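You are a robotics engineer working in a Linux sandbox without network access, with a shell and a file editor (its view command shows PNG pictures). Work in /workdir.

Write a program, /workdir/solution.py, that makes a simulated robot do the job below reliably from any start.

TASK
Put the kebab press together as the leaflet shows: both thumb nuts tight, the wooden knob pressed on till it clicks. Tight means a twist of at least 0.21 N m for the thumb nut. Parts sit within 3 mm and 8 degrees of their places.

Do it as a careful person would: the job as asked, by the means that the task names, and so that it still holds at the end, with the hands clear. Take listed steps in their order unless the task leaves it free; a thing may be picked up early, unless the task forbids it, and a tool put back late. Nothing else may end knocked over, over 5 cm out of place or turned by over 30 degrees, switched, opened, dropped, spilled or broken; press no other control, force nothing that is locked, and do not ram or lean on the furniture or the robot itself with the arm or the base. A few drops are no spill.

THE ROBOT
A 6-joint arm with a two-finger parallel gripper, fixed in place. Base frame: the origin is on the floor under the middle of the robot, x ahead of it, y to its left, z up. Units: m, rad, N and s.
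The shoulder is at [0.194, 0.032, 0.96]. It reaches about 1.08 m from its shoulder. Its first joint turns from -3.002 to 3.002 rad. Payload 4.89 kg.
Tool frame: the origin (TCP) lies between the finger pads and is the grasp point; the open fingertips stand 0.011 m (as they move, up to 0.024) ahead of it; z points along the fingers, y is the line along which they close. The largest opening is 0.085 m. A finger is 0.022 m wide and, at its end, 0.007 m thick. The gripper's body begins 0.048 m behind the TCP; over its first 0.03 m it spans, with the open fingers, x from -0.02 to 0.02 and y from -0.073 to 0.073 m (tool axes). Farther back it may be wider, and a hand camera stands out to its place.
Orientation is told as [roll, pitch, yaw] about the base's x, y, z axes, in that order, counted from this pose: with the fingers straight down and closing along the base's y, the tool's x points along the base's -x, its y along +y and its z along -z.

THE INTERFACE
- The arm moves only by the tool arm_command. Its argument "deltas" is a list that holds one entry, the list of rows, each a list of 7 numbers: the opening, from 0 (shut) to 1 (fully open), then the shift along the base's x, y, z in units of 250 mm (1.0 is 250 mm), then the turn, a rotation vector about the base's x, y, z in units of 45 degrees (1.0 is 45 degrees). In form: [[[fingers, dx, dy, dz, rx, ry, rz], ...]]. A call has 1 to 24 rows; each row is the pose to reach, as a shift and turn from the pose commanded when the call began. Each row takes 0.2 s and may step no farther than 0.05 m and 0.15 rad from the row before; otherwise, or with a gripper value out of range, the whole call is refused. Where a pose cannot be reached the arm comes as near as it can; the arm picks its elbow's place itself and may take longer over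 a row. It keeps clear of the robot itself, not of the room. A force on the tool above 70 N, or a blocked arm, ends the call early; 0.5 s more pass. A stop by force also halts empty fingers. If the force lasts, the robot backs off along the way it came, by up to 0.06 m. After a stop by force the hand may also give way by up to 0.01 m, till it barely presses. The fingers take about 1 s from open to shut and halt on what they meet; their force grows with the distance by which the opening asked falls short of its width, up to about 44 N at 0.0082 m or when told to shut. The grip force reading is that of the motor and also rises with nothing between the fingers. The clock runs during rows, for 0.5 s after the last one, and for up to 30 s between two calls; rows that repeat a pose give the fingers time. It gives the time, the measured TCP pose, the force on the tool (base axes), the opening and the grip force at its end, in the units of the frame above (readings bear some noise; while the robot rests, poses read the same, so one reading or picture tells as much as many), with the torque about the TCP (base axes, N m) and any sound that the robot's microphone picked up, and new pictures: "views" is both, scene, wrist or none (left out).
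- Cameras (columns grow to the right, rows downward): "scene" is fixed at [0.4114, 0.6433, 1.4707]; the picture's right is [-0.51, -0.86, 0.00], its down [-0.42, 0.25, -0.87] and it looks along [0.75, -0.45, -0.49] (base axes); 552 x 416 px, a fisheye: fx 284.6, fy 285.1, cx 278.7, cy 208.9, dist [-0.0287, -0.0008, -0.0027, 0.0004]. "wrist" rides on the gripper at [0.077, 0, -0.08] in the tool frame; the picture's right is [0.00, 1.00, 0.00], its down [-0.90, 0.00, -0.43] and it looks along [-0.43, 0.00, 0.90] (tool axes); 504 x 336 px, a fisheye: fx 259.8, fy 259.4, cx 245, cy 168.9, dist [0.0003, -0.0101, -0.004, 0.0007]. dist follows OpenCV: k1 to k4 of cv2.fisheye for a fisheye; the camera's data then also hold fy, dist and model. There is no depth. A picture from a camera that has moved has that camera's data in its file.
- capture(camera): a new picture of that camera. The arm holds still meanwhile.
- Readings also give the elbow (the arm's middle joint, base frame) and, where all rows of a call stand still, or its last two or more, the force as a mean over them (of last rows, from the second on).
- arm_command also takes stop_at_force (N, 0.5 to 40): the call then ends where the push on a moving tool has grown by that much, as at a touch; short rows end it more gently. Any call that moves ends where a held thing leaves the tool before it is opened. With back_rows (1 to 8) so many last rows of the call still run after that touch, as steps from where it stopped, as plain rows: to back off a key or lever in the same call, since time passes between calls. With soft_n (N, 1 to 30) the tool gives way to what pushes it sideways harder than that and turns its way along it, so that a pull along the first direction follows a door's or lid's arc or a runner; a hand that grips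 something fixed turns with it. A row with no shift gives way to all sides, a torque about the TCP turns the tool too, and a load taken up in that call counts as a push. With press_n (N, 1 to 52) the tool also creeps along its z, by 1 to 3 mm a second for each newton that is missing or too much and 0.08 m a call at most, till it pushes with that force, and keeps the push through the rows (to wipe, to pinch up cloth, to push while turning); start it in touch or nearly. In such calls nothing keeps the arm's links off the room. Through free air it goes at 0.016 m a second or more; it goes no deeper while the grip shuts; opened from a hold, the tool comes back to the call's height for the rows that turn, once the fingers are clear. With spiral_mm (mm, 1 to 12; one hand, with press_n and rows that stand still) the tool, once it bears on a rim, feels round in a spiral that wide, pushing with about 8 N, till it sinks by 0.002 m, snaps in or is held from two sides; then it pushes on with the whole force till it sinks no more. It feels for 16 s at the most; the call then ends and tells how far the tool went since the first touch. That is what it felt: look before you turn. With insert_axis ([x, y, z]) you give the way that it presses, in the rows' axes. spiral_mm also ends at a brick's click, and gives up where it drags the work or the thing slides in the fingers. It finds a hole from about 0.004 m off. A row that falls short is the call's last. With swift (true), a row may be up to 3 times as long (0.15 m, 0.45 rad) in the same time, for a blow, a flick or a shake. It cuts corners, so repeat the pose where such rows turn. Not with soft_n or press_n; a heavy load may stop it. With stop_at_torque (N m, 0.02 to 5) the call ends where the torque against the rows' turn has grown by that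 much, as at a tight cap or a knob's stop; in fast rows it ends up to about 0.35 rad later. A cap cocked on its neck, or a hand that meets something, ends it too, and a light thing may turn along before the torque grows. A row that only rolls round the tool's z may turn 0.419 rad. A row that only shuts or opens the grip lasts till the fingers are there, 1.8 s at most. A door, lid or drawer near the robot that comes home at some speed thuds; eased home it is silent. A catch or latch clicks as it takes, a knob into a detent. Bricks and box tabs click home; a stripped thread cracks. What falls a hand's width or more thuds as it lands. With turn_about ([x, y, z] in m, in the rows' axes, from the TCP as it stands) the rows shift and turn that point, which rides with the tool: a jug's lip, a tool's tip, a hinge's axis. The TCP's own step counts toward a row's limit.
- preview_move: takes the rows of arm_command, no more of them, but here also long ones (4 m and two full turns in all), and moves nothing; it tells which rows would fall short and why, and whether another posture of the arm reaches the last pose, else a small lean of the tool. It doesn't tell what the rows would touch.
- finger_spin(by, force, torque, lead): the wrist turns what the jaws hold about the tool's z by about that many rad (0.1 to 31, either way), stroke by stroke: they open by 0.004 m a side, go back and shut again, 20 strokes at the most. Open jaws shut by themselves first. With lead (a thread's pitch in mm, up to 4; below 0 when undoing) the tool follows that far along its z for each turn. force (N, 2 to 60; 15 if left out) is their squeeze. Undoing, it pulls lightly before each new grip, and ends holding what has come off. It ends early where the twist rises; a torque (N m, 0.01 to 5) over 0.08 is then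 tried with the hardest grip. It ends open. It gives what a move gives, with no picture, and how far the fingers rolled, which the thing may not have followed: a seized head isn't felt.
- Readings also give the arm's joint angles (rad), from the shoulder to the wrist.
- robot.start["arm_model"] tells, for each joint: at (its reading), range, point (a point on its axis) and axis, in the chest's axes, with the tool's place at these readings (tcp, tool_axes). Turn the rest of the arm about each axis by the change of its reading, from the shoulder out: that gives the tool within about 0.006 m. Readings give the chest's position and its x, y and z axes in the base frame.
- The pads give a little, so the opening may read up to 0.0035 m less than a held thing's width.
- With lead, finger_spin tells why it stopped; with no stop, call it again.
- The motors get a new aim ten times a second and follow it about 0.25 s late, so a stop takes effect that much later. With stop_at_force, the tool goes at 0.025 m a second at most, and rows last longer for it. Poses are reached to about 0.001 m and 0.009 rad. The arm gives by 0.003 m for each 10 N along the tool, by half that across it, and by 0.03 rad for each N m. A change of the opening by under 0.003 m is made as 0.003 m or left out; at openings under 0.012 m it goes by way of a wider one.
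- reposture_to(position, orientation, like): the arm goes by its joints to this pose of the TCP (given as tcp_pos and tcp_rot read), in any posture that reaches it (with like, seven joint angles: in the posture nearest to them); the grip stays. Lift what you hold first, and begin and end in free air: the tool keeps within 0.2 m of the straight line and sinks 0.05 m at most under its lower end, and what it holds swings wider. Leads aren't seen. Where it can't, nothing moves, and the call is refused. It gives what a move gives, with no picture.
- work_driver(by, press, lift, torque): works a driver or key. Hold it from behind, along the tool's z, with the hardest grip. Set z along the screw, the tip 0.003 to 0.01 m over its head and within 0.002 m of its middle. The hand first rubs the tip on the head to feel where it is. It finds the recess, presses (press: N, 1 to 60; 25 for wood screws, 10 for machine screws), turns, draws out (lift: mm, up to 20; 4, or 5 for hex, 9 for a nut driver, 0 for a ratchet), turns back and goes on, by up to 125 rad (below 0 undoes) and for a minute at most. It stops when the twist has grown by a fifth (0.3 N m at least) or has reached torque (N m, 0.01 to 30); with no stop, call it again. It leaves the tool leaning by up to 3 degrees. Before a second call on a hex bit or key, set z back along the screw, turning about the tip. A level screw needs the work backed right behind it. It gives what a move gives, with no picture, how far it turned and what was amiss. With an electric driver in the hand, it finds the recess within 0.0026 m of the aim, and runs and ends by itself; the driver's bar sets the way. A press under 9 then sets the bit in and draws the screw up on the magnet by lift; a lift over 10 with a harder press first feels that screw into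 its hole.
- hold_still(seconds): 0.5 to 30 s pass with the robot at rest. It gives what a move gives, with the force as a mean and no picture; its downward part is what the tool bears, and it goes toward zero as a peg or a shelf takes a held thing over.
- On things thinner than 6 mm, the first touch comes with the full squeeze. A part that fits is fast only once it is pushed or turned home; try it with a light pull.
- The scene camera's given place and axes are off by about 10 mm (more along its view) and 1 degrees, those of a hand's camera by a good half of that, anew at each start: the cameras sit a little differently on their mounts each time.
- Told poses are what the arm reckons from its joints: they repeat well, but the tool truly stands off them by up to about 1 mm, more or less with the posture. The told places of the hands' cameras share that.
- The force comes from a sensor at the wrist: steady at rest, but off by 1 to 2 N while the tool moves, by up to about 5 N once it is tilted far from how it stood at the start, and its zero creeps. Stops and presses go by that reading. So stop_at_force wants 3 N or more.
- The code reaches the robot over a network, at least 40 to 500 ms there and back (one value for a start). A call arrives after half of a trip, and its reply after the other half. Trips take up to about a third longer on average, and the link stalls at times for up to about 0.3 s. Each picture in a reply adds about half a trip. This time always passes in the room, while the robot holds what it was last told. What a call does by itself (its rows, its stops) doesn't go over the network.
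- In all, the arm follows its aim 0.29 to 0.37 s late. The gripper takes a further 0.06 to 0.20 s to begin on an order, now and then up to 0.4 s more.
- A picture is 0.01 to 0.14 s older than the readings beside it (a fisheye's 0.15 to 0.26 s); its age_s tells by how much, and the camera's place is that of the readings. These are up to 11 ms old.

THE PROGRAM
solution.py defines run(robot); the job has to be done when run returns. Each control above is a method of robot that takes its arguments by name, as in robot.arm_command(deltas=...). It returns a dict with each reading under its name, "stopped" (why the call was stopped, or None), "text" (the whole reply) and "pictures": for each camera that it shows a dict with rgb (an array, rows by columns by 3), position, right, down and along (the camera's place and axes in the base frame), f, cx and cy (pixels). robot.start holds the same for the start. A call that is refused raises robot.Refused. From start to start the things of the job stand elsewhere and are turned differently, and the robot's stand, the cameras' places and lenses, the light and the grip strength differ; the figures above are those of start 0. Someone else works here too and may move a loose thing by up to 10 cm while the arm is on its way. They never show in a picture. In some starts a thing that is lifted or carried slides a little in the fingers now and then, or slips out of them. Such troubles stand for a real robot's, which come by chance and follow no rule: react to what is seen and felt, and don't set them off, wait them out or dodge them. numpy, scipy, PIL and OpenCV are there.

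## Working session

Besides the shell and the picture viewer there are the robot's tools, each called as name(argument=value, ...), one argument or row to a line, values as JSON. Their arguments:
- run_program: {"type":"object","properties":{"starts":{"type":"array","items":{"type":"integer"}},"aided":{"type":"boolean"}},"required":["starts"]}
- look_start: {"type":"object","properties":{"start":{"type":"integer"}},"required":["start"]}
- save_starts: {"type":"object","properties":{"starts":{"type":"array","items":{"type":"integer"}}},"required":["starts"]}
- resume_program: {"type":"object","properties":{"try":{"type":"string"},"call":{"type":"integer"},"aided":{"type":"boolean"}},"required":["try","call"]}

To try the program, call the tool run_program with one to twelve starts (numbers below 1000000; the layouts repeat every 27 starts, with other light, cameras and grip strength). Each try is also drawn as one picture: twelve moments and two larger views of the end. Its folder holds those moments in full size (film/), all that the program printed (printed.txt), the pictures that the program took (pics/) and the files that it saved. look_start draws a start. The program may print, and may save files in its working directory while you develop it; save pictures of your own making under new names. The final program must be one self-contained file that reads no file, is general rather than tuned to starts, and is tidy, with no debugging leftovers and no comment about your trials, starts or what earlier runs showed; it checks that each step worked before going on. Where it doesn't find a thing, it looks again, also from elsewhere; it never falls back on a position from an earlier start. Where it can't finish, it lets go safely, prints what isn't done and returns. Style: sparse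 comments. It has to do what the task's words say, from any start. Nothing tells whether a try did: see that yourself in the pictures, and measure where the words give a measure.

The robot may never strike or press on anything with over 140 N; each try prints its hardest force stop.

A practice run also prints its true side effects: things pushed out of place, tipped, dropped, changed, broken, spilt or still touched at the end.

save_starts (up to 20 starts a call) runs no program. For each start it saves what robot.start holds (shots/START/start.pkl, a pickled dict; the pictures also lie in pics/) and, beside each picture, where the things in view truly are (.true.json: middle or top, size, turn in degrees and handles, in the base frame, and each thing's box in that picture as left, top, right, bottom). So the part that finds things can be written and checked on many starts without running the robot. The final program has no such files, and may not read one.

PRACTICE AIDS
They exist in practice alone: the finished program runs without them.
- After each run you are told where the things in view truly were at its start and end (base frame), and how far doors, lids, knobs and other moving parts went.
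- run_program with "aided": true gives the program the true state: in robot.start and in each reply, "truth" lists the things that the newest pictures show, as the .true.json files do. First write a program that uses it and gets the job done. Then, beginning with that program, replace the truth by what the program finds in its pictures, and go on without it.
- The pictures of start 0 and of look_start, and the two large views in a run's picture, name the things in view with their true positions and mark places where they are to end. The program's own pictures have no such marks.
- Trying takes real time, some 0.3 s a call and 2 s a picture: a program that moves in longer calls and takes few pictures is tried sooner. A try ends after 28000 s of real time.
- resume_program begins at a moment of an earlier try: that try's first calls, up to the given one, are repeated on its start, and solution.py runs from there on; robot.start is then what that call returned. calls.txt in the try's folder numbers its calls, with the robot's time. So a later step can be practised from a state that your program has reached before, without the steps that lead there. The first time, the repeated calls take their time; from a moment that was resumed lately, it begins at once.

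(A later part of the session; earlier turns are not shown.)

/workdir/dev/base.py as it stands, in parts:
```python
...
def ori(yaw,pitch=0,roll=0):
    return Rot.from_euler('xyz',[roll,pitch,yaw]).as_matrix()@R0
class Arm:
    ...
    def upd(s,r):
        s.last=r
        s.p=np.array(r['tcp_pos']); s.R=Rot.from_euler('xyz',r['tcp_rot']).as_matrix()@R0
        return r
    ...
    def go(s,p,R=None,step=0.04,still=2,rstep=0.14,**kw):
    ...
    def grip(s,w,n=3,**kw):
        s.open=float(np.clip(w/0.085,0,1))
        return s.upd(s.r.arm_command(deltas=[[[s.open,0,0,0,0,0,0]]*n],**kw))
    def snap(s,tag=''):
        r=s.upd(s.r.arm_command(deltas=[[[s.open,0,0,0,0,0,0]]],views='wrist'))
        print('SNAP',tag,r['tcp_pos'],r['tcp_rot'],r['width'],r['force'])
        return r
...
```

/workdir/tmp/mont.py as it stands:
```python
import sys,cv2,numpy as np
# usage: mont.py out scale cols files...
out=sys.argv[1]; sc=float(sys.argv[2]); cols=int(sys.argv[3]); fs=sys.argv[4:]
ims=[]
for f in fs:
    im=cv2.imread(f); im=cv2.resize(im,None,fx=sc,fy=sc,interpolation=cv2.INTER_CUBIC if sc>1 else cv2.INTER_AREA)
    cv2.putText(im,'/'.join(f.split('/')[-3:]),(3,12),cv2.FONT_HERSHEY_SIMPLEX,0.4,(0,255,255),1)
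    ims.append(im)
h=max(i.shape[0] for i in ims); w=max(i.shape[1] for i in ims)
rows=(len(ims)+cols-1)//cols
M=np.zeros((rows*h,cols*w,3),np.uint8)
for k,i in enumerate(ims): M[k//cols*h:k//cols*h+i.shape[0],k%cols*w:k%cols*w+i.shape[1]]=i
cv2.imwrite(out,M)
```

run_program(
  starts=[0],
)

```text
start 0: the program ran to its end; ended at 250 s after 163 calls; force stops 0; side effects: none; picture: runs/008_start0/film.png
truly, at the start (base frame, m): press stand middle [0.753, -0.302, 0.849], turned -90.0 degrees; steel dish middle [0.611, -0.302, 0.764], turned -90.0 degrees; black spacer middle [0.634, -0.131, 0.781], turned 136.0 degrees; black spacer middle [0.585, -0.136, 0.781], turned 95.0 degrees; wide yoke middle [0.822, -0.041, 0.772], turned -90.0 degrees; brass nozzle middle [0.623, -0.462, 0.78], turned -90.0 degrees; steel barrel middle [0.717, -0.473, 0.789], turned -156.0 degrees; white piston middle [0.843, -0.559, 0.814], turned 100.0 degrees; red crossbar middle [0.727, -0.042, 0.773], turned -90.0 degrees; green collar middle [0.741, -0.169, 0.76], turned -160.0 degrees; thumb nut middle [0.877, -0.363, 0.76], turned 124.0 degrees; thumb nut middle [0.886, -0.479, 0.76], turned 50.0 degrees; wooden knob middle [0.573, -0.595, 0.77], turned 101.0 degrees; white nozzle holder middle [0.623, -0.462, 0.765], turned -90.0 degrees
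truly, at the end (base frame, m): press stand middle [0.753, -0.302, 0.849], turned -90.0 degrees; steel dish middle [0.752, -0.303, 0.782], turned -90.0 degrees; black spacer middle [0.753, -0.23, 0.799], turned 102.0 degrees; wide yoke middle [0.753, -0.302, 0.834], turned -90.0 degrees; brass nozzle middle [0.753, -0.301, 0.832], turned -90.0 degrees; steel barrel middle [0.754, -0.301, 0.877], turned -156.0 degrees; white piston middle [0.843, -0.559, 0.814], turned 100.0 degrees; red crossbar middle [0.727, -0.042, 0.773], turned -90.0 degrees; green collar middle [0.741, -0.169, 0.76], turned -160.0 degrees; thumb nut middle [0.877, -0.363, 0.76], turned 124.0 degrees; thumb nut middle [0.886, -0.479, 0.76], turned 50.0 degrees; wooden knob middle [0.573, -0.595, 0.77], turned 101.0 degrees; blue prep board middle [0.723, -0.302, 0.746], turned -90.0 degrees; white nozzle holder middle [0.623, -0.462, 0.765], turned -90.0 degrees; white plate rest middle [0.777, -0.042, 0.759], turned -90.0 degrees; leaflet middle [1.061, -0.227, 0.873], turned -91.0 degrees
68] [0.0, -0.002, -0.693] 0.0497 [-0.3, 0.7, -1.8]
PUT [ 0.1 -0.1  1.3] clock: 207.2 | tcp_pos: [0.7545, -0.3024, 0.8622] | tcp_rot: [0.002, -0.002, -0.702] | force: [0.0, 0.3, 0.7] | mean force: [-0.13, 0.37, 0.38] | moment: [-0.01, -0.07, 0.03] | width: 0.0497 | grasp_force: 43.2
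SNAP in [0.7545, -0.3024, 0.8622] [0.002, -0.002, -0.702] 0.0497 [0.2, 0.1, 0.5]
clock: 210.1 | tcp_pos: [0.7545, -0.3024, 0.8614] | tcp_rot: [0.002, -0.002, -0.702] | force: [-0.2, 0.4, 0.6] | mean force: [-0.07, 0.42, 0.61] | moment: [-0.05, -0.02, 0.01] | width: 0.0605 | grasp_force: 0.1
SNAP rel [0.7545, -0.3023, 0.8614] [0.002, -0.002, -0.702] 0.0605 [0.0, 0.5, 0.6]
SNAP after [0.7543, -0.3024, 0.9211] [0.002, -0.002, -0.702] 0.0605 [0.1, 0.2, 0.4]
== barrel
  fine 2 [0.3 0.3 0. ] [-0.002 -0.002 -0.002]
SNAP pre [0.7193, -0.4729, 0.8585] [0.0, -0.003, -0.702] 0.0751 [-0.1, -0.4, 0.5]
clock: 225.9 | tcp_pos: [0.719, -0.4725, 0.8181] | tcp_rot: [0.0, -0.003, -0.702] | force: [-0.6, 0.1, 0.3] | mean force: [-0.32, -0.05, 0.27] | moment: [-0.02, -0.09, 0.01] | width: 0.0751 | grasp_force: 0.0
clock: 228.4 | tcp_pos: [0.7187, -0.4728, 0.8183] | tcp_rot: [0.002, -0.003, -0.702] | force: [-0.6, -0.3, 0.3] | mean force: [-0.66, -0.15, 0.38] | moment: [0.03, -0.07, 0.01] | width: 0.0581 | grasp_force: 43.3
SNAP grip [0.7187, -0.4728, 0.8183] [0.002, -0.003, -0.702] 0.0581 [-0.7, -0.2, 0.3]
clock: 230.7 | tcp_pos: [0.7191, -0.4728, 0.8682] | tcp_rot: [0.0, -0.003, -0.702] | force: [-0.2, 0.3, -1.9] | mean force: [-0.35, 0.49, -1.58] | moment: [-0.04, -0.05, -0.01] | width: 0.0581 | grasp_force: 43.6
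SNAP lift [0.7191, -0.4728, 0.8682] [0.0, -0.003, -0.702] 0.0581 [0.0, 0.2, -2.0]
  fine 2 [-0.5  0.  -0.3] [-0.002 -0.007 -0.002]
SNAP hover [0.7539, -0.3023, 0.9251] [0.003, -0.007, -0.702] 0.0581 [-0.2, 0.3, -1.6]
PUT [0.3 0.5 1.1] clock: 243.5 | tcp_pos: [0.7547, -0.3018, 0.9065] | tcp_rot: [-0.007, 0.0, -0.702] | force: [-1.3, 0.5, 0.1] | mean force: [-1.09, 0.35, -0.16] | moment: [-0.05, -0.13, 0.03] | width: 0.0581 | grasp_force: 42.8
SNAP in [0.7547, -0.3018, 0.9065] [-0.007, 0.0, -0.702] 0.0581 [-1.0, 0.2, -0.2]
clock: 246.4 | tcp_pos: [0.7547, -0.3019, 0.9054] | tcp_rot: [-0.007, 0.0, -0.702] | force: [-0.8, -0.4, 0.7] | mean force: [-0.92, -0.05, 0.55] | moment: [0.06, -0.12, 0.01] | width: 0.0703 | grasp_force: 0.1
SNAP rel [0.7547, -0.3019, 0.9054] [-0.007, 0.0, -0.702] 0.0703 [-1.1, -0.1, 0.5]
SNAP after [0.7548, -0.3018, 0.965] [-0.007, 0.0, -0.702] 0.0703 [-0.4, 0.7, 0.1]
```

```bash
cd /workdir; grep -E "step|fine|PUT|==|sound|heard|thud|click" runs/008_start0/printed.txt | cut -c1-260; fs=($(ls runs/008_start0/pics/*wrist.png)); echo ${#fs[@]}; python3 tmp/mont.py tmp/m.png 1 3 $(for i in 0 1 2 3 4 5; do for k in 2 4 7; do echo ${fs[$((i*7+k))]}; done; done)
```

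```text
step [-0.1 -0.1  0.1] [-0.003, 0.0, -1.571]
step [-0.1 -0.1  0.1] [-0.003, 0.0, -1.571]
step [-0.1 -0.2  0.1] [-0.003, 0.0, -1.571]
step [-0.1 -0.2  0.1] [-0.003, 0.0, -1.571]
step [ 1.3  0.  -0.1] [-0.003, 0.0, -1.571]
step [1.3 0.  0. ] [-0.003, 0.0, -1.571]
rstep [1.3 0.  0. ] [-0.003, 0.0, -1.571]
rstep [1.3 0.  0. ] [-0.003, 0.0, -1.571]
rstep [ 1.2 -0.1  0. ] [0.002, 0.007, -1.571]
rstep [ 1.2 -0.1  0. ] [0.002, 0.007, -1.571]
== dish
  fine 2 [-0.3  1.1 -0.5] [ 0.    -0.004  0.002]
  fine 2 [-0.4  0.2  0.1] [-0.002  0.002 -0.   ]
PUT [ 0.  -0.4  2.8] clock: 45.4 | tcp_pos: [0.7056, -0.3027, 0.8025] | tcp_rot: [0.457, -0.002, -1.569] | force: [-0.7, 1.2, 5.0] | mean force: [-0.68, 1.02, 5.15] | moment: [-0.01, -0.3, 0.04] | width: 0.0043 | grasp_force: 40.0
== spacer
  fine 2 [-0.3 -0.6  0.2] [ 0.009  0.002 -0.002]
  fine 2 [ 0.3 -0.3  0.2] [ 0.002 -0.005 -0.002]
PUT [-0.3 -0.2  0.1] clock: 88.9 | tcp_pos: [0.7538, -0.2305, 0.9021] | tcp_rot: [0.003, 0.005, -0.602] | force: [-0.1, 0.4, 0.2] | mean force: [-0.29, 0.57, 0.32] | moment: [-0.07, 0.0, 0.01] | width: 0.0245 | grasp_force: 43.7
== spacer
  fine 2 [ 0.7 -0.7  0.7] [-0.003 -0.005  0.005]
  fine 2 [-0.4 -0.3 -0.2] [-0.002 -0.002 -0.003]
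PUT [ 0.  -0.   0.5] clock: 130.5 | tcp_pos: [0.7547, -0.3743, 0.9025] | tcp_rot: [0.004, 0.005, 0.005] | force: [0.0, 0.1, 0.2] | mean force: [0.08, 0.22, 0.26] | moment: [0.0, 0.01, 0.02] | width: 0.0245 | grasp_force: 43.9
== yoke
  fine 2 [ 0.   0.5 -0.5] [-0.     0.002 -0.003]
  fine 2 [ 0.   1.3 -0.3] [ 0.004  0.    -0.007]
PUT [-0.4  0.2 46.9] clock: 169.4 | tcp_pos: [0.754, -0.3021, 0.9323] | tcp_rot: [-0.002, 0.005, -1.564] | force: [-0.5, 0.3, -2.5] | moment: [-0.03, -0.01, 0.04] | width: 0.0581 | grasp_force: 43.5 | stopped in row 12: the force on the tool changed by as much
== nozzle
  fine 2 [ 0.1  0.2 -0. ] [-0.003  0.007  0.007]
  fine 2 [ 0.3 -0.8 -0. ] [-0.001 -0.002  0.007]
PUT [ 0.1 -0.1  1.3] clock: 207.2 | tcp_pos: [0.7545, -0.3024, 0.8622] | tcp_rot: [0.002, -0.002, -0.702] | force: [0.0, 0.3, 0.7] | mean force: [-0.13, 0.37, 0.38] | moment: [-0.01, -0.07, 0.03] | width: 0.0497 | grasp_force: 43.2
== barrel
  fine 2 [0.3 0.3 0. ] [-0.002 -0.002 -0.002]
  fine 2 [-0.5  0.  -0.3] [-0.002 -0.007 -0.002]
PUT [0.3 0.5 1.1] clock: 243.5 | tcp_pos: [0.7547, -0.3018, 0.9065] | tcp_rot: [-0.007, 0.0, -0.702] | force: [-1.3, 0.5, 0.1] | mean force: [-1.09, 0.35, -0.16] | moment: [-0.05, -0.13, 0.03] | width: 0.0581 | grasp_force: 42.8
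43
```

View /workdir/tmp/m.png

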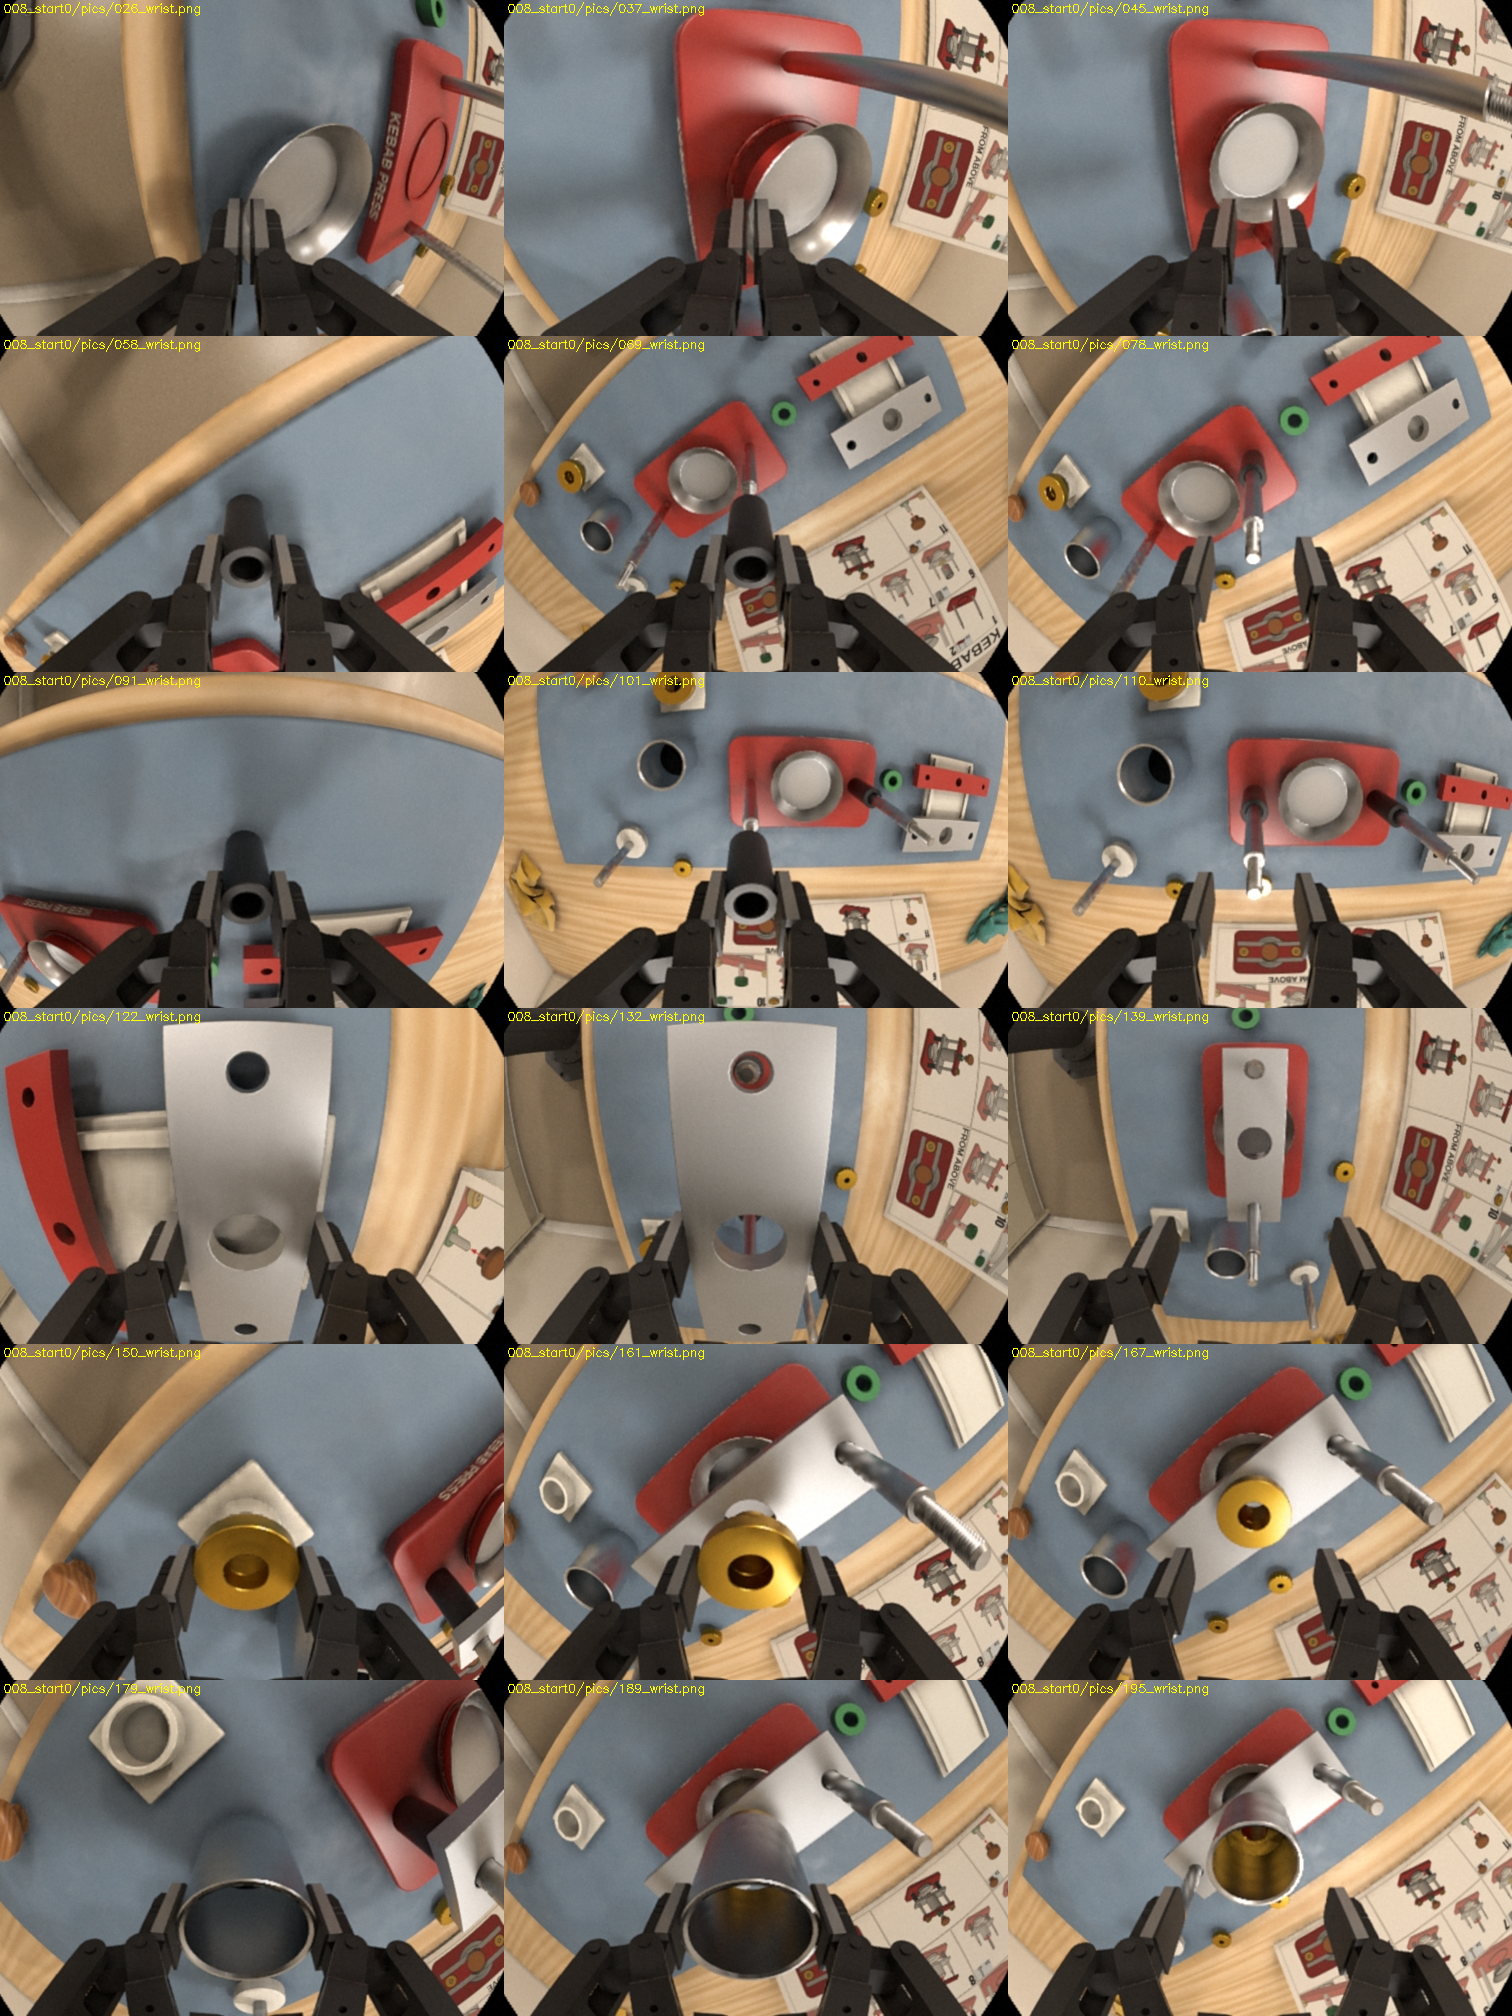

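```bash
cd /workdir; cat dev/base.py > solution.py; cat >> solution.py <<'EOF'
def tip(w): return 0.024-0.057*(1-np.sqrt(1-((w/2-0.0065)/0.057)**2))
def short(r): 
    t=r['text'].split('\n'); return ' | '.join(l for l in t if not l.startswith(('chest','elbow','joint')))
def run(robot):
    a=Arm(robot)
    def fine(p,R):
        a.go(p,R)
        print('  fine',np.round((a.p-p)*1000,1),np.round(Rot.from_matrix(a.R@R.T).as_rotvec(),3))
    S=np.array([.7544,-.3023,0]); sa=1.5744; e=np.array([np.cos(sa),np.sin(sa),0]); Z=np.array([0,0,1.])
    def over(p,R,h=1.04):
        a.go([a.p[0],a.p[1],max(h,a.p[2])]); a.go([p[0],p[1],h],R)
    def pick(name,p,R,w,pre,h=1.04):
        print('==',name)
        a.open=pre/0.085
        over(p,R,h); fine(p+0.04*Z,R); a.snap('pre'); r=a.go(p,R,stop_at_force=8); print(short(r))
        r=a.grip(0,6); print(short(r)); a.snap('grip')
        r=a.go(p+0.05*Z); print(short(r)); a.snap('lift')
    def put(p,R,hover,pre,h=1.04,f=6,rel=True):
        over(p,R,h); fine(p+hover*Z,R); a.snap('hover')
        r=a.go(p,R,step=0.004,stop_at_force=f); print('PUT',np.round((a.p-p)*1000,1),short(r)); a.snap('in')
        if not rel: return
        r=a.grip(pre,5); print(short(r)); a.snap('rel')
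        a.go(a.p+0.06*Z); a.snap('after')
    # piston, tilted grasp
    a.go([a.p[0],a.p[1],1.05]); a.go([0.78,-0.5,1.05],ori(-0.7,-0.45))
    R=ori(-0.7,-0.45); g=0.125-0.012
    a.open=0.035/0.085; p=np.array([.8444,-.5602,0.752+g])
    fine(p-0.04*R[:,2],R); a.snap('pre'); print(short(a.go(p,R,stop_at_force=8))); print(short(a.grip(0,6))); a.snap('grip'); a.go(p+0.05*Z); a.snap('lift')
    a.go([0.78,-0.5,1.06])
    R=ori(0,-0.45)
    put(S+[0,0,0.851+g],R,0.07,0.03,h=1.06)
    R=ori(-np.pi/2+0.0047); g=tip(0.034)+0.001
    pick('bar',np.array([.7285,-.0425,0.766+g]),R,0.034,0.05,h=1.06)
    put(S+[0,0,0.913+g],ori(-np.pi/2+0.0036),0.069,0.05,h=1.06)
    R=ori(0.9); g=tip(0.03)+0.002
    pick('nut',np.array([.8785,-.3641,0.752+g]),R,0.03,0.045,h=1.03)
    R=ori(0)
    put(S+0.072*e+[0,0,0.94+g],R,0.012,0.045,rel=False,f=4)
    for k in range(4):
        r=a.upd(robot.finger_spin(by=12,force=15,torque=0.26,lead=1.25)); print(short(r)); print({k:v for k,v in r.items() if k not in('text','truth','pictures')})
        a.open=r['width']/0.085; a.snap('spin')
EOF
```

```text
(no output)
```

resume_program(
  try="008_start0",
  call=163,
)

```text
start 0: the program ran to its end; ended at 529 s after 62 calls; force stops 0; side effects: none; picture: runs/009_start0/film.png
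truly, at the start (base frame, m): press stand middle [0.753, -0.302, 0.849], turned -90.0 degrees; steel dish middle [0.611, -0.302, 0.764], turned -90.0 degrees; black spacer middle [0.634, -0.131, 0.781], turned 136.0 degrees; black spacer middle [0.585, -0.136, 0.781], turned 95.0 degrees; wide yoke middle [0.822, -0.041, 0.772], turned -90.0 degrees; brass nozzle middle [0.623, -0.462, 0.78], turned -90.0 degrees; steel barrel middle [0.717, -0.473, 0.789], turned -156.0 degrees; white piston middle [0.843, -0.559, 0.814], turned 100.0 degrees; red crossbar middle [0.727, -0.042, 0.773], turned -90.0 degrees; green collar middle [0.741, -0.169, 0.76], turned -160.0 degrees; thumb nut middle [0.877, -0.363, 0.76], turned 124.0 degrees; thumb nut middle [0.886, -0.479, 0.76], turned 50.0 degrees; wooden knob middle [0.573, -0.595, 0.77], turned 101.0 degrees; white nozzle holder middle [0.623, -0.462, 0.765], turned -90.0 degrees
truly, at the end (base frame, m): press stand middle [0.753, -0.302, 0.849], turned -90.0 degrees; steel dish middle [0.752, -0.303, 0.782], turned -90.0 degrees; black spacer middle [0.753, -0.23, 0.799], turned 102.0 degrees; wide yoke middle [0.753, -0.302, 0.834], turned -90.0 degrees; steel barrel middle [0.754, -0.302, 0.877], turned -156.0 degrees; white piston middle [0.754, -0.302, 0.914], turned 140.0 degrees; red crossbar middle [0.753, -0.302, 0.922], turned -90.0 degrees; green collar middle [0.741, -0.169, 0.76], turned -160.0 degrees; thumb nut middle [0.752, -0.23, 0.937], turned -126.0 degrees; wooden knob middle [0.573, -0.595, 0.77], turned 101.0 degrees; blue prep board middle [0.723, -0.302, 0.746], turned -90.0 degrees; white plate rest middle [0.777, -0.041, 0.759], turned -90.0 degrees; leaflet middle [1.061, -0.227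, 0.873], turned -91.0 degrees; white nozzle holder middle [0.623, -0.462, 0.765], turned -90.0 degrees
p_rot: [0.007, 0.009, -2.004] | force: [-0.7, 0.7, 0.6] | mean force: [-0.55, 0.59, 0.57] | moment: [-0.13, -0.1, 0.01] | width: 0.0439 | grasp_force: 0.0 | fingers rolled: 12.008 | strokes: 5
{'stopped': None, 'clock': 435.8, 'tcp_pos': [0.7528, -0.2297, 0.9671], 'tcp_rot': [0.007, 0.009, -2.004], 'force': [-0.7, 0.7, 0.6], 'mean force': [-0.55, 0.59, 0.57], 'moment': [-0.13, -0.1, 0.01], 'width': 0.0439, 'grasp_force': 0.0, 'joint angles': [-0.508, 0.593, 0.0, 1.246, 1.847, 1.562, 1.496], 'elbow': [0.271, -0.109, 1.312], 'chest position': [0.0001, -0.0, 0.96], 'chest axes': [[1.0, 0.0, 0.0], [0.0, 1.0, 0.0], [0.0, 0.0, 1.0]], 'fingers rolled': 12.008, 'strokes': 5}
SNAP spin [0.7528, -0.2297, 0.9672] [0.007, 0.009, -2.004] 0.0439 [-0.5, 0.6, 0.6]
clock: 489.4 | tcp_pos: [0.7534, -0.231, 0.9639] | tcp_rot: [0.021, 0.0, -1.429] | force: [-0.6, 0.3, 0.2] | mean force: [-0.98, 0.45, -0.06] | moment: [-0.04, -0.09, 0.02] | width: 0.0444 | grasp_force: 0.1 | fingers rolled: 12.008 | strokes: 5
{'stopped': None, 'clock': 489.4, 'tcp_pos': [0.7534, -0.231, 0.9639], 'tcp_rot': [0.021, 0.0, -1.429], 'force': [-0.6, 0.3, 0.2], 'mean force': [-0.98, 0.45, -0.06], 'moment': [-0.04, -0.09, 0.02], 'width': 0.0444, 'grasp_force': 0.1, 'joint angles': [-0.51, 0.592, 0.0, 1.258, 1.868, 1.559, 0.92], 'elbow': [0.2699, -0.11, 1.3132], 'chest position': [0.0001, -0.0, 0.96], 'chest axes': [[1.0, 0.0, 0.0], [0.0, 1.0, 0.0], [0.0, 0.0, 1.0]], 'fingers rolled': 12.008, 'strokes': 5}
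SNAP spin [0.7534, -0.231, 0.9639] [0.021, 0.0, -1.429] 0.0444 [-0.4, 0.2, 0.2]
clock: 528.0 | tcp_pos: [0.7519, -0.2302, 0.9637] | tcp_rot: [0.009, -0.019, -0.342] | force: [-0.4, 0.5, -0.2] | mean force: [-0.45, 0.45, -0.21] | moment: [-0.07, -0.06, 0.02] | width: 0.0444 | grasp_force: 0.0 | fingers rolled: 4.904 | strokes: 5 | stopped: the twist at the wrist rose to the torque asked for
{'stopped': 'the twist at the wrist rose to the torque asked for', 'clock': 528.0, 'tcp_pos': [0.7519, -0.2302, 0.9637], 'tcp_rot': [0.009, -0.019, -0.342], 'force': [-0.4, 0.5, -0.2], 'mean force': [-0.45, 0.45, -0.21], 'moment': [-0.07, -0.06, 0.02], 'width': 0.0444, 'grasp_force': 0.0, 'joint angles': [-0.51, 0.588, 0.0, 1.267, 1.873, 1.559, -0.168], 'elbow': [0.269, -0.1089, 1.314], 'chest position': [0.0001, -0.0, 0.96], 'chest axes': [[1.0, 0.0, 0.0], [0.0, 1.0, 0.0], [0.0, 0.0, 1.0]], 'fingers rolled': 4.904, 'strokes': 5}
SNAP spin [0.7519, -0.2302, 0.9637] [0.009, -0.019, -0.342] 0.0444 [-0.4, 0.2, -0.3]
```

```bash
cd /workdir; grep -E "fine|PUT|==|sound|heard|thud|click|rolled" runs/009_start0/printed.txt | grep -v "^{" | cut -c1-330; fs=($(ls runs/009_start0/pics/*wrist.png)); echo ${#fs[@]}; n=${#fs[@]}; python3 tmp/mont.py tmp/m.png 1 3 $(for k in 22 20 17 15 13 10 9 6 5 4 3 1; do echo ${fs[$((n-k))]}; done)
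```

```text
  fine [0.3 0.1 0.5] [0.001 0.001 0.   ]
  fine [ 0.4  0.1 -0.4] [-0.002  0.001  0.003]
PUT [ 0.2 -0.7  0.9] clock: 277.1 | tcp_pos: [0.7546, -0.303, 0.9649] | tcp_rot: [0.007, -0.452, -0.009] | force: [0.1, 0.1, 0.1] | mean force: [0.18, 0.25, 0.01] | moment: [0.01, 0.07, 0.01] | width: 0.0139 | grasp_force: 43.8
== bar
  fine [-0.1  0.2  0.1] [-0.004  0.002  0.001]
  fine [-0.5  0.5 -0.3] [-0.004  0.003  0.002]
PUT [ 0.1 -0.4 33.4] clock: 309.4 | tcp_pos: [0.7545, -0.3027, 0.9704] | tcp_rot: [-0.003, -0.004, -1.562] | force: [-0.8, 0.1, -1.5] | moment: [-0.03, -0.03, 0.05] | width: 0.0341 | grasp_force: 43.8 | stopped in row 12: the force on the tool changed by as much as was asked; the commanded pose now lies on the row's line, as far
== nut
  fine [-0.4  0.7  0.3] [-0.    -0.004 -0.001]
  fine [ 0.2 -0.2  0.4] [-0.002  0.005  0.   ]
PUT [0.1 0.1 3.6] clock: 340.6 | tcp_pos: [0.7542, -0.2302, 0.969] | tcp_rot: [-0.002, 0.007, 0.0] | force: [-0.8, 0.9, -0.2] | moment: [-0.11, -0.07, 0.02] | width: 0.0293 | grasp_force: 43.7 | stopped in row 5: the force on the tool changed by as much as was asked; the commanded pose now lies on the row's line, as far along as
clock: 384.0 | tcp_pos: [0.7534, -0.2296, 0.9678] | tcp_rot: [-0.002, 0.002, -2.576] | force: [-0.9, 0.4, 0.4] | mean force: [-0.76, 0.12, 0.27] | moment: [-0.07, -0.13, 0.0] | width: 0.0432 | grasp_force: 0.1 | fingers rolled: 12.008 | strokes: 5
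clock: 435.8 | tcp_pos: [0.7528, -0.2297, 0.9671] | tcp_rot: [0.007, 0.009, -2.004] | force: [-0.7, 0.7, 0.6] | mean force: [-0.55, 0.59, 0.57] | moment: [-0.13, -0.1, 0.01] | width: 0.0439 | grasp_force: 0.0 | fingers rolled: 12.008 | strokes: 5
clock: 489.4 | tcp_pos: [0.7534, -0.231, 0.9639] | tcp_rot: [0.021, 0.0, -1.429] | force: [-0.6, 0.3, 0.2] | mean force: [-0.98, 0.45, -0.06] | moment: [-0.04, -0.09, 0.02] | width: 0.0444 | grasp_force: 0.1 | fingers rolled: 12.008 | strokes: 5
clock: 528.0 | tcp_pos: [0.7519, -0.2302, 0.9637] | tcp_rot: [0.009, -0.019, -0.342] | force: [-0.4, 0.5, -0.2] | mean force: [-0.45, 0.45, -0.21] | moment: [-0.07, -0.06, 0.02] | width: 0.0444 | grasp_force: 0.0 | fingers rolled: 4.904 | strokes: 5 | stopped: the twist at the wrist rose to the torque asked for
24
```

View /workdir/tmp/m.png

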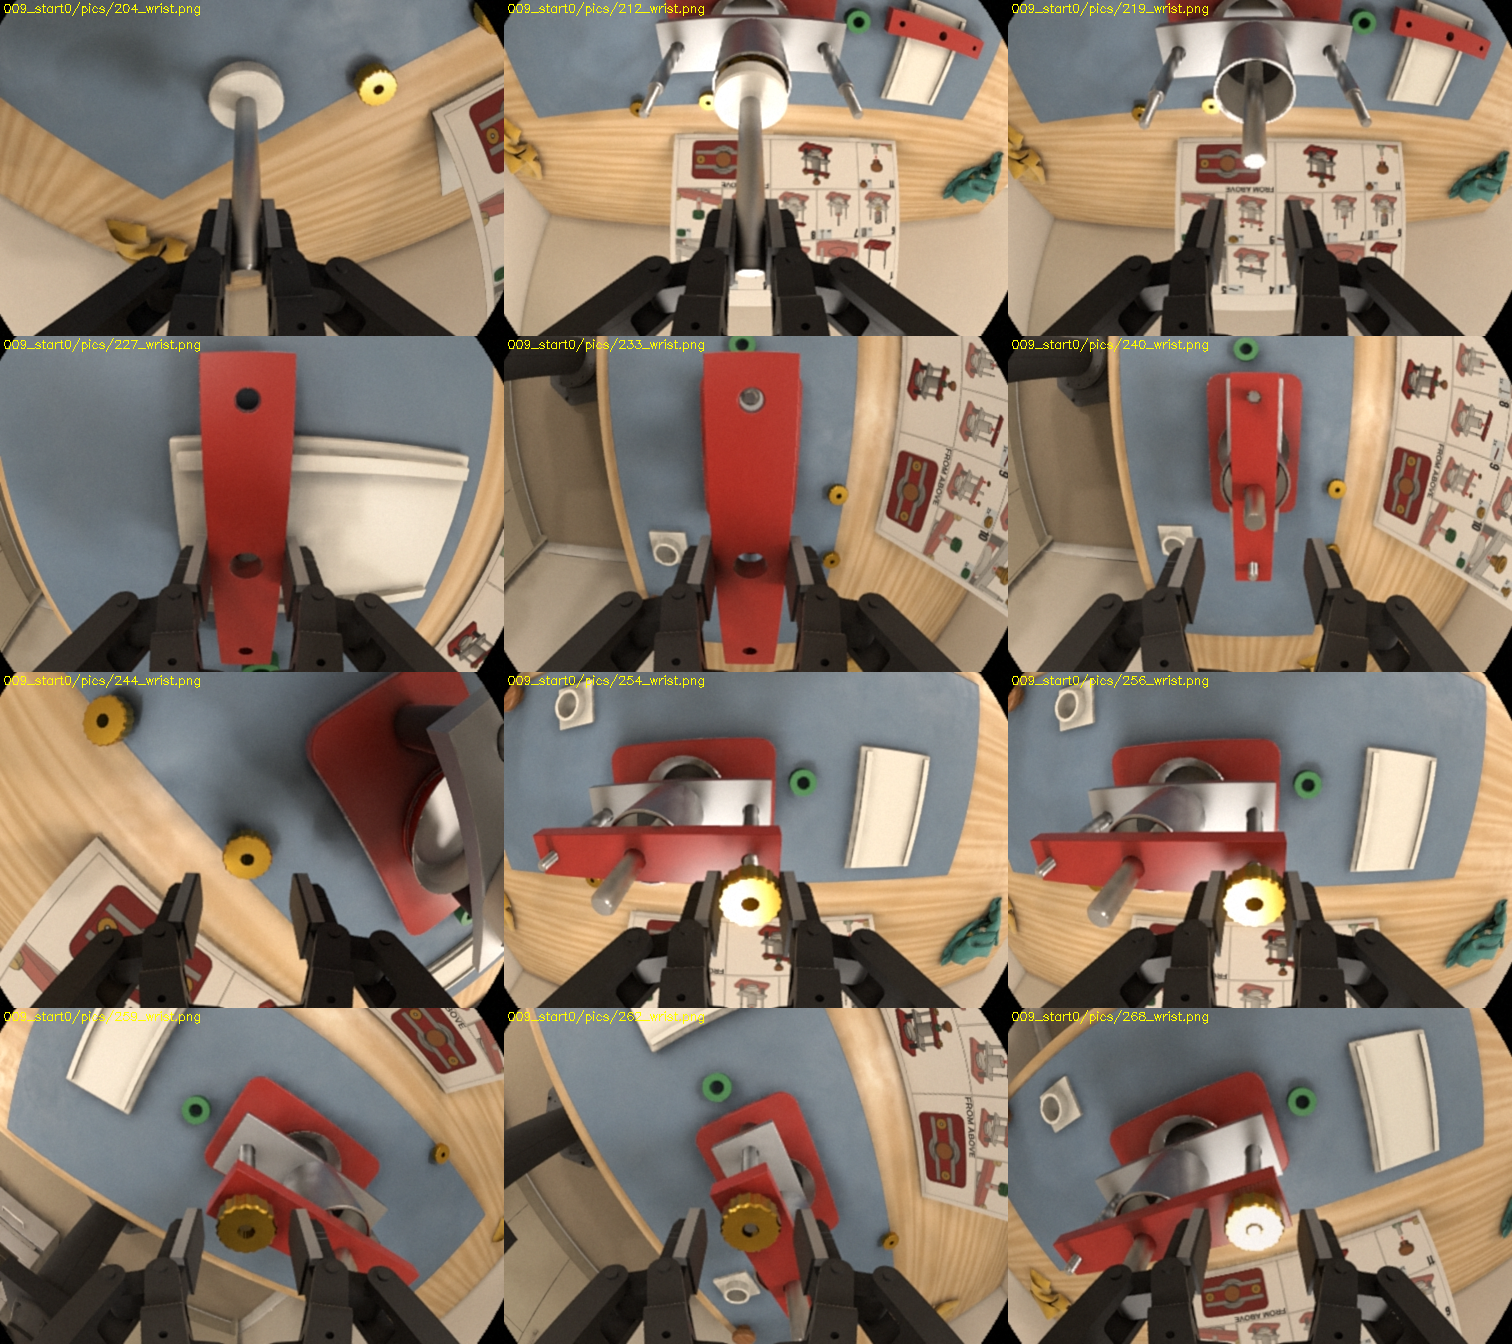

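```bash
cd /workdir; tail -3 runs/009_start0/calls.txt; grep -m1 -A1 "stopped in row" runs/009_start0/printed.txt | cut -c150-700; cat dev/base.py > solution.py; cat >> solution.py <<'EOF'
def tip(w): return 0.024-0.057*(1-np.sqrt(1-((w/2-0.0065)/0.057)**2))
def short(r): 
    t=r['text'].split('\n'); return ' | '.join(l for l in t if not l.startswith(('chest','elbow','joint')))
def run(robot):
    a=Arm(robot)
    def fine(p,R):
        a.go(p,R)
        print('  fine',np.round((a.p-p)*1000,1),np.round(Rot.from_matrix(a.R@R.T).as_rotvec(),3))
    S=np.array([.7544,-.3023,0]); sa=1.5744; e=np.array([np.cos(sa),np.sin(sa),0]); Z=np.array([0,0,1.])
    def over(p,R,h=1.04):
        a.go([a.p[0],a.p[1],max(h,a.p[2])]); a.go([p[0],p[1],h],R)
    def pick(name,p,R,w,pre,h=1.04):
        print('==',name)
        a.open=pre/0.085
        over(p,R,h); fine(p+0.04*Z,R); a.snap('pre'); r=a.go(p,R,stop_at_force=8); print(short(r))
        r=a.grip(0,6); print(short(r)); a.snap('grip')
        r=a.go(p+0.05*Z); print(short(r)); a.snap('lift')
    def put(p,R,hover,pre,h=1.04,f=6,rel=True):
        over(p,R,h); fine(p+hover*Z,R); a.snap('hover')
        r=a.go(p,R,step=0.004,stop_at_force=f); print('PUT',np.round((a.p-p)*1000,1),short(r)); a.snap('in')
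        if not rel: return
        r=a.grip(pre,5); print(short(r)); a.snap('rel')
        a.go(a.p+0.06*Z); a.snap('after')
    def twist():
        a.grip(0,6); print('TW0',short(a.last))
        for k in range(8):
            r=a.upd(robot.arm_command(deltas=[[[0,0,0,0,0,0,-0.02/0.785]]*3])); print('TW',r['tcp_rot'],r['moment'],r['force'],r.get('stopped'),[v for k,v in r.items() if 'sound' in k])
            if abs(r['moment'][2])>0.33: break
        a.grip(0.045,5)
    fine(S+0.072*e+[0,0,0.956],ori(-0.34)); twist()
    a.go(a.p+0.08*Z); a.go([0.8,-0.45,1.03],ori(-0.6))
    # second nut: tilted pick, set down nearer, pick again
    R=ori(-0.6,-0.4); p=np.array([.888,-.4801,0.752+0.008])-0.018*R[:,2]
    a.go([0.82,-0.47,0.9],R); fine(p+0.04*Z,R); print(short(a.go(p,R,stop_at_force=8))); a.grip(0,6); a.snap('tiltnut'); a.go(p+0.05*Z)
    q=p+np.array([-0.15,-0.05,0]); a.go(q+0.05*Z); a.go(q+0.01*Z); print(short(a.go(q-0.002*Z,step=0.004,stop_at_force=4))); a.grip(0.045,5); a.go(q+0.08*Z)
    R=ori(0); g=tip(0.03)+0.002
    pick('nut',np.array([.738,-.5301,0.752+g]),R,0.03,0.045,h=0.9)
    put(S-0.072*e+[0,0,0.94+g],R,0.012,0.045,rel=False,f=4)
    for k in range(4):
        r=a.upd(robot.finger_spin(by=19,force=20,torque=0.26,lead=2.0)); print(short(r))
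        a.open=r['width']/0.085; a.snap('spin')
        if r['stopped']: break
    fine(S-0.072*e+[0,0,0.956],ori(-0.34)); twist()
    R=ori(-1.3); g=tip(0.032)+0.002
    pick('collar',np.array([.743,-.1693,0.752+g]),ori(0),0.032,0.045,h=1.04)
    put(S+[0,0,0.928+g],ori(0),0.055,0.045)
    R=ori(-0.7); g=tip(0.048)+0.016
    pick('knob',np.array([.5741,-.5963,0.752+g]),R,0.048,0.065,h=1.04)
    put(S+[0,0,0.94+g],ori(0),0.043,0.06,rel=False,h=1.06,f=8)
    for k in range(14):
        r=a.upd(robot.arm_command(deltas=[[[0,0,0,-0.0015/0.25,0,0,0]]*3])); print('PR',short(r))
        if r['force'][2]>50: break
    a.snap('pressed'); a.go(a.p+0.0*Z)
    a.grip(0.065,5); a.go(a.p+0.08*Z); a.snap('end')
    a.go([0.6,-0.3,1.0],ori(0,-0.8)); a.snap('end')
    # fine positioning study
    a.go([0.6,-0.2,1.05],ori(0)); a.go([0.62,-0.2,1.05],ori(0)); p0=a.p.copy(); cum=np.zeros(3); rng=np.random.default_rng(0)
    for size,n in [(0.0015,1),(0.003,1),(0.006,1),(0.02,1),(0.006,4),(0.02,6)]:
        for k in range(5):
            d=rng.normal(size=3); d*=size/np.linalg.norm(d); cum+=d
            rows=[[1,*(d*(i+1)/n/0.25),0,0,0] for i in range(n)]; rows+=[rows[-1]]*2
            r=a.upd(robot.arm_command(deltas=[[[float(x) for x in q] for q in rows]])); print('FP',size,n,np.round(d*1000,1),np.round((a.p-p0-cum)*1000,1),r['tcp_rot'])
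EOF
```

```text
223 490.3 s arm_command
224 528.0 s finger_spin
225 528.9 s arm_command
3, -0.03, 0.05] | width: 0.0341 | grasp_force: 43.8 | stopped in row 12: the force on the tool changed by as much as was asked; the commanded pose now lies on the row's line, as far along as the tool got
```

resume_program(
  try="009_start0",
  call=225,
)

```text
start 0: the program ran to its end; ended at 736 s after 132 calls; force stops 2, the hardest at 246 N; side effects: none; picture: runs/010_start0/film.png
truly, at the start (base frame, m): press stand middle [0.753, -0.302, 0.849], turned -90.0 degrees; steel dish middle [0.611, -0.302, 0.764], turned -90.0 degrees; black spacer middle [0.634, -0.131, 0.781], turned 136.0 degrees; black spacer middle [0.585, -0.136, 0.781], turned 95.0 degrees; wide yoke middle [0.822, -0.041, 0.772], turned -90.0 degrees; brass nozzle middle [0.623, -0.462, 0.78], turned -90.0 degrees; steel barrel middle [0.717, -0.473, 0.789], turned -156.0 degrees; white piston middle [0.843, -0.559, 0.814], turned 100.0 degrees; red crossbar middle [0.727, -0.042, 0.773], turned -90.0 degrees; green collar middle [0.741, -0.169, 0.76], turned -160.0 degrees; thumb nut middle [0.877, -0.363, 0.76], turned 124.0 degrees; thumb nut middle [0.886, -0.479, 0.76], turned 50.0 degrees; wooden knob middle [0.573, -0.595, 0.77], turned 101.0 degrees; white nozzle holder middle [0.623, -0.462, 0.765], turned -90.0 degrees
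truly, at the end (base frame, m): press stand middle [0.753, -0.302, 0.849], turned -90.0 degrees; steel dish middle [0.752, -0.303, 0.782], turned -90.0 degrees; black spacer middle [0.753, -0.373, 0.799], turned 133.0 degrees; black spacer middle [0.753, -0.23, 0.799], turned 102.0 degrees; wide yoke middle [0.753, -0.302, 0.834], turned -90.0 degrees; steel barrel middle [0.754, -0.302, 0.877], turned -156.0 degrees; white piston middle [0.754, -0.303, 0.914], turned 140.0 degrees; red crossbar middle [0.753, -0.303, 0.922], turned -90.0 degrees; green collar middle [0.741, -0.169, 0.76], turned -160.0 degrees; thumb nut middle [0.752, -0.23, 0.937], turned -125.0 degrees; wooden knob middle [0.754, -0.303, 0.983], turned 141.0 degrees; blue prep board middle [0.723, -0.302, 0.746], turned -90.0 degrees; white plate rest middle [0.777, -0.042, 0.759], turned -90.0 degrees
ot: [-0.01, -0.01, 0.0] | force: [-0.6, 2.0, 34.3] | mean force: [-0.65, 2.13, 34.56] | moment: [-0.16, -0.03, 0.07] | width: 0.0475 | grasp_force: 41.4 | hardest press of base, trunk or arm so far: 81 N | stops so far: 3, the hardest at 246 N
SNAP pressed [0.7554, -0.303, 1.0007] [-0.01, -0.01, 0.0] 0.0475 [-0.5, 2.1, 34.1]
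SNAP end [0.7548, -0.3028, 1.0618] [-0.004, 0.003, 0.0] 0.0653 [-0.4, 0.8, 0.3]
SNAP end [0.5997, -0.2994, 1.0007] [0.002, -0.803, -0.002] 0.0653 [0.7, 0.3, 0.4]
FP 0.0015 1 [ 0.3 -0.3  1.4] [ 0.   0.5 -0.1] [-0.002, 0.004, 0.007]
FP 0.0015 1 [ 0.2 -1.2  0.8] [0.3 0.1 0.1] [-0.002, 0.004, 0.007]
FP 0.0015 1 [ 1.1  0.8 -0.6] [ 0.4 -0.3 -0.1] [-0.002, 0.004, 0.007]
FP 0.0015 1 [-1.3 -0.7  0. ] [ 0.5  0.4 -0.1] [-0.002, 0.003, 0.005]
FP 0.0015 1 [-1.3 -0.1 -0.7] [1.  0.8 0.7] [-0.002, 0.004, 0.007]
FP 0.003 1 [-2.3 -1.7 -1. ] [0.4 0.4 0.2] [-0.002, 0.004, 0.005]
FP 0.003 1 [ 1.1  2.8 -0.3] [ 0.   0.6 -0.3] [-0.001, 0.004, 0.007]
FP 0.003 1 [ 2.6 -1.3  0.7] [ 0.2  0.4 -0.1] [-0.001, 0.004, 0.007]
FP 0.003 1 [ 2.3  0.2 -1.9] [ 0.1 -0.  -0.2] [-0.001, 0.004, 0.007]
FP 0.003 1 [-2.6 -1.3  0.6] [0.7 0.2 0.4] [-0.002, 0.003, 0.005]
FP 0.006 1 [-5.8 -1.2 -0.9] [-0.1  0.3 -0.1] [-0.002, 0.003, 0.005]
FP 0.006 1 [4.8 1.9 3.1] [-0.2  0.2 -0.2] [-0.002, 0.003, 0.007]
FP 0.006 1 [-3.8 -0.8  4.6] [ 0.9  0.3 -0.5] [-0.002, 0.004, 0.005]
FP 0.006 1 [ 3.6 -3.1  3.7] [ 0.2  0.5 -0.2] [-0.002, 0.003, 0.007]
FP 0.006 1 [5.1 3.  1. ] [ 0.2  0.3 -0.1] [-0.002, 0.003, 0.007]
FP 0.02 1 [-2.5 11.8 15.9] [0.6 0.6 0.1] [-0.002, 0.003, 0.007]
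FP 0.02 1 [16.  11.6  3.2] [0.5 0.5 0.3] [-0.002, 0.004, 0.005]
FP 0.02 1 [-17.6  -0.1   9.5] [0.5 0.3 0.2] [-0.002, 0.004, 0.007]
FP 0.02 1 [-18.2   5.6   6.1] [ 1.   0.  -0.3] [-0.002, 0.003, 0.005]
FP 0.02 1 [  9.1 -15.5  -8.7] [ 0.5  0.2 -0.3] [-0.002, 0.004, 0.007]
FP 0.006 4 [-1.2 -3.3  4.9] [0.1 0.7 0. ] [-0.002, 0.004, 0.007]
FP 0.006 4 [-4.6  3.  -2.4] [ 0.3 -0.1 -0.3] [-0.002, 0.004, 0.007]
FP 0.006 4 [4.4 3.7 1.8] [ 0.6  0.  -0.1] [-0.002, 0.004, 0.007]
FP 0.006 4 [-5.7  0.1  1.8] [1.1 0.7 0.3] [-0.002, 0.004, 0.007]
FP 0.006 4 [ 2.8 -1.7  5. ] [ 0.2 -0.1 -0.2] [-0.002, 0.004, 0.007]
FP 0.02 6 [-15.1  -7.6  10.7] [ 0.6  0.3 -0.3] [-0.003, 0.004, 0.007]
FP 0.02 6 [ 0.5 19.9  1.9] [0.8 0.3 0.6] [-0.002, 0.004, 0.007]
FP 0.02 6 [ -9.6  -5.7 -16.6] [0.9 0.4 0.4] [-0.003, 0.004, 0.007]
FP 0.02 6 [-16.6   8.2   7.6] [ 0.5  0.1 -0.1] [-0.002, 0.003, 0.005]
FP 0.02 6 [11.5 -6.7 15. ] [ 0.4  0.1 -0.3] [-0.002, 0.003, 0.007]
```

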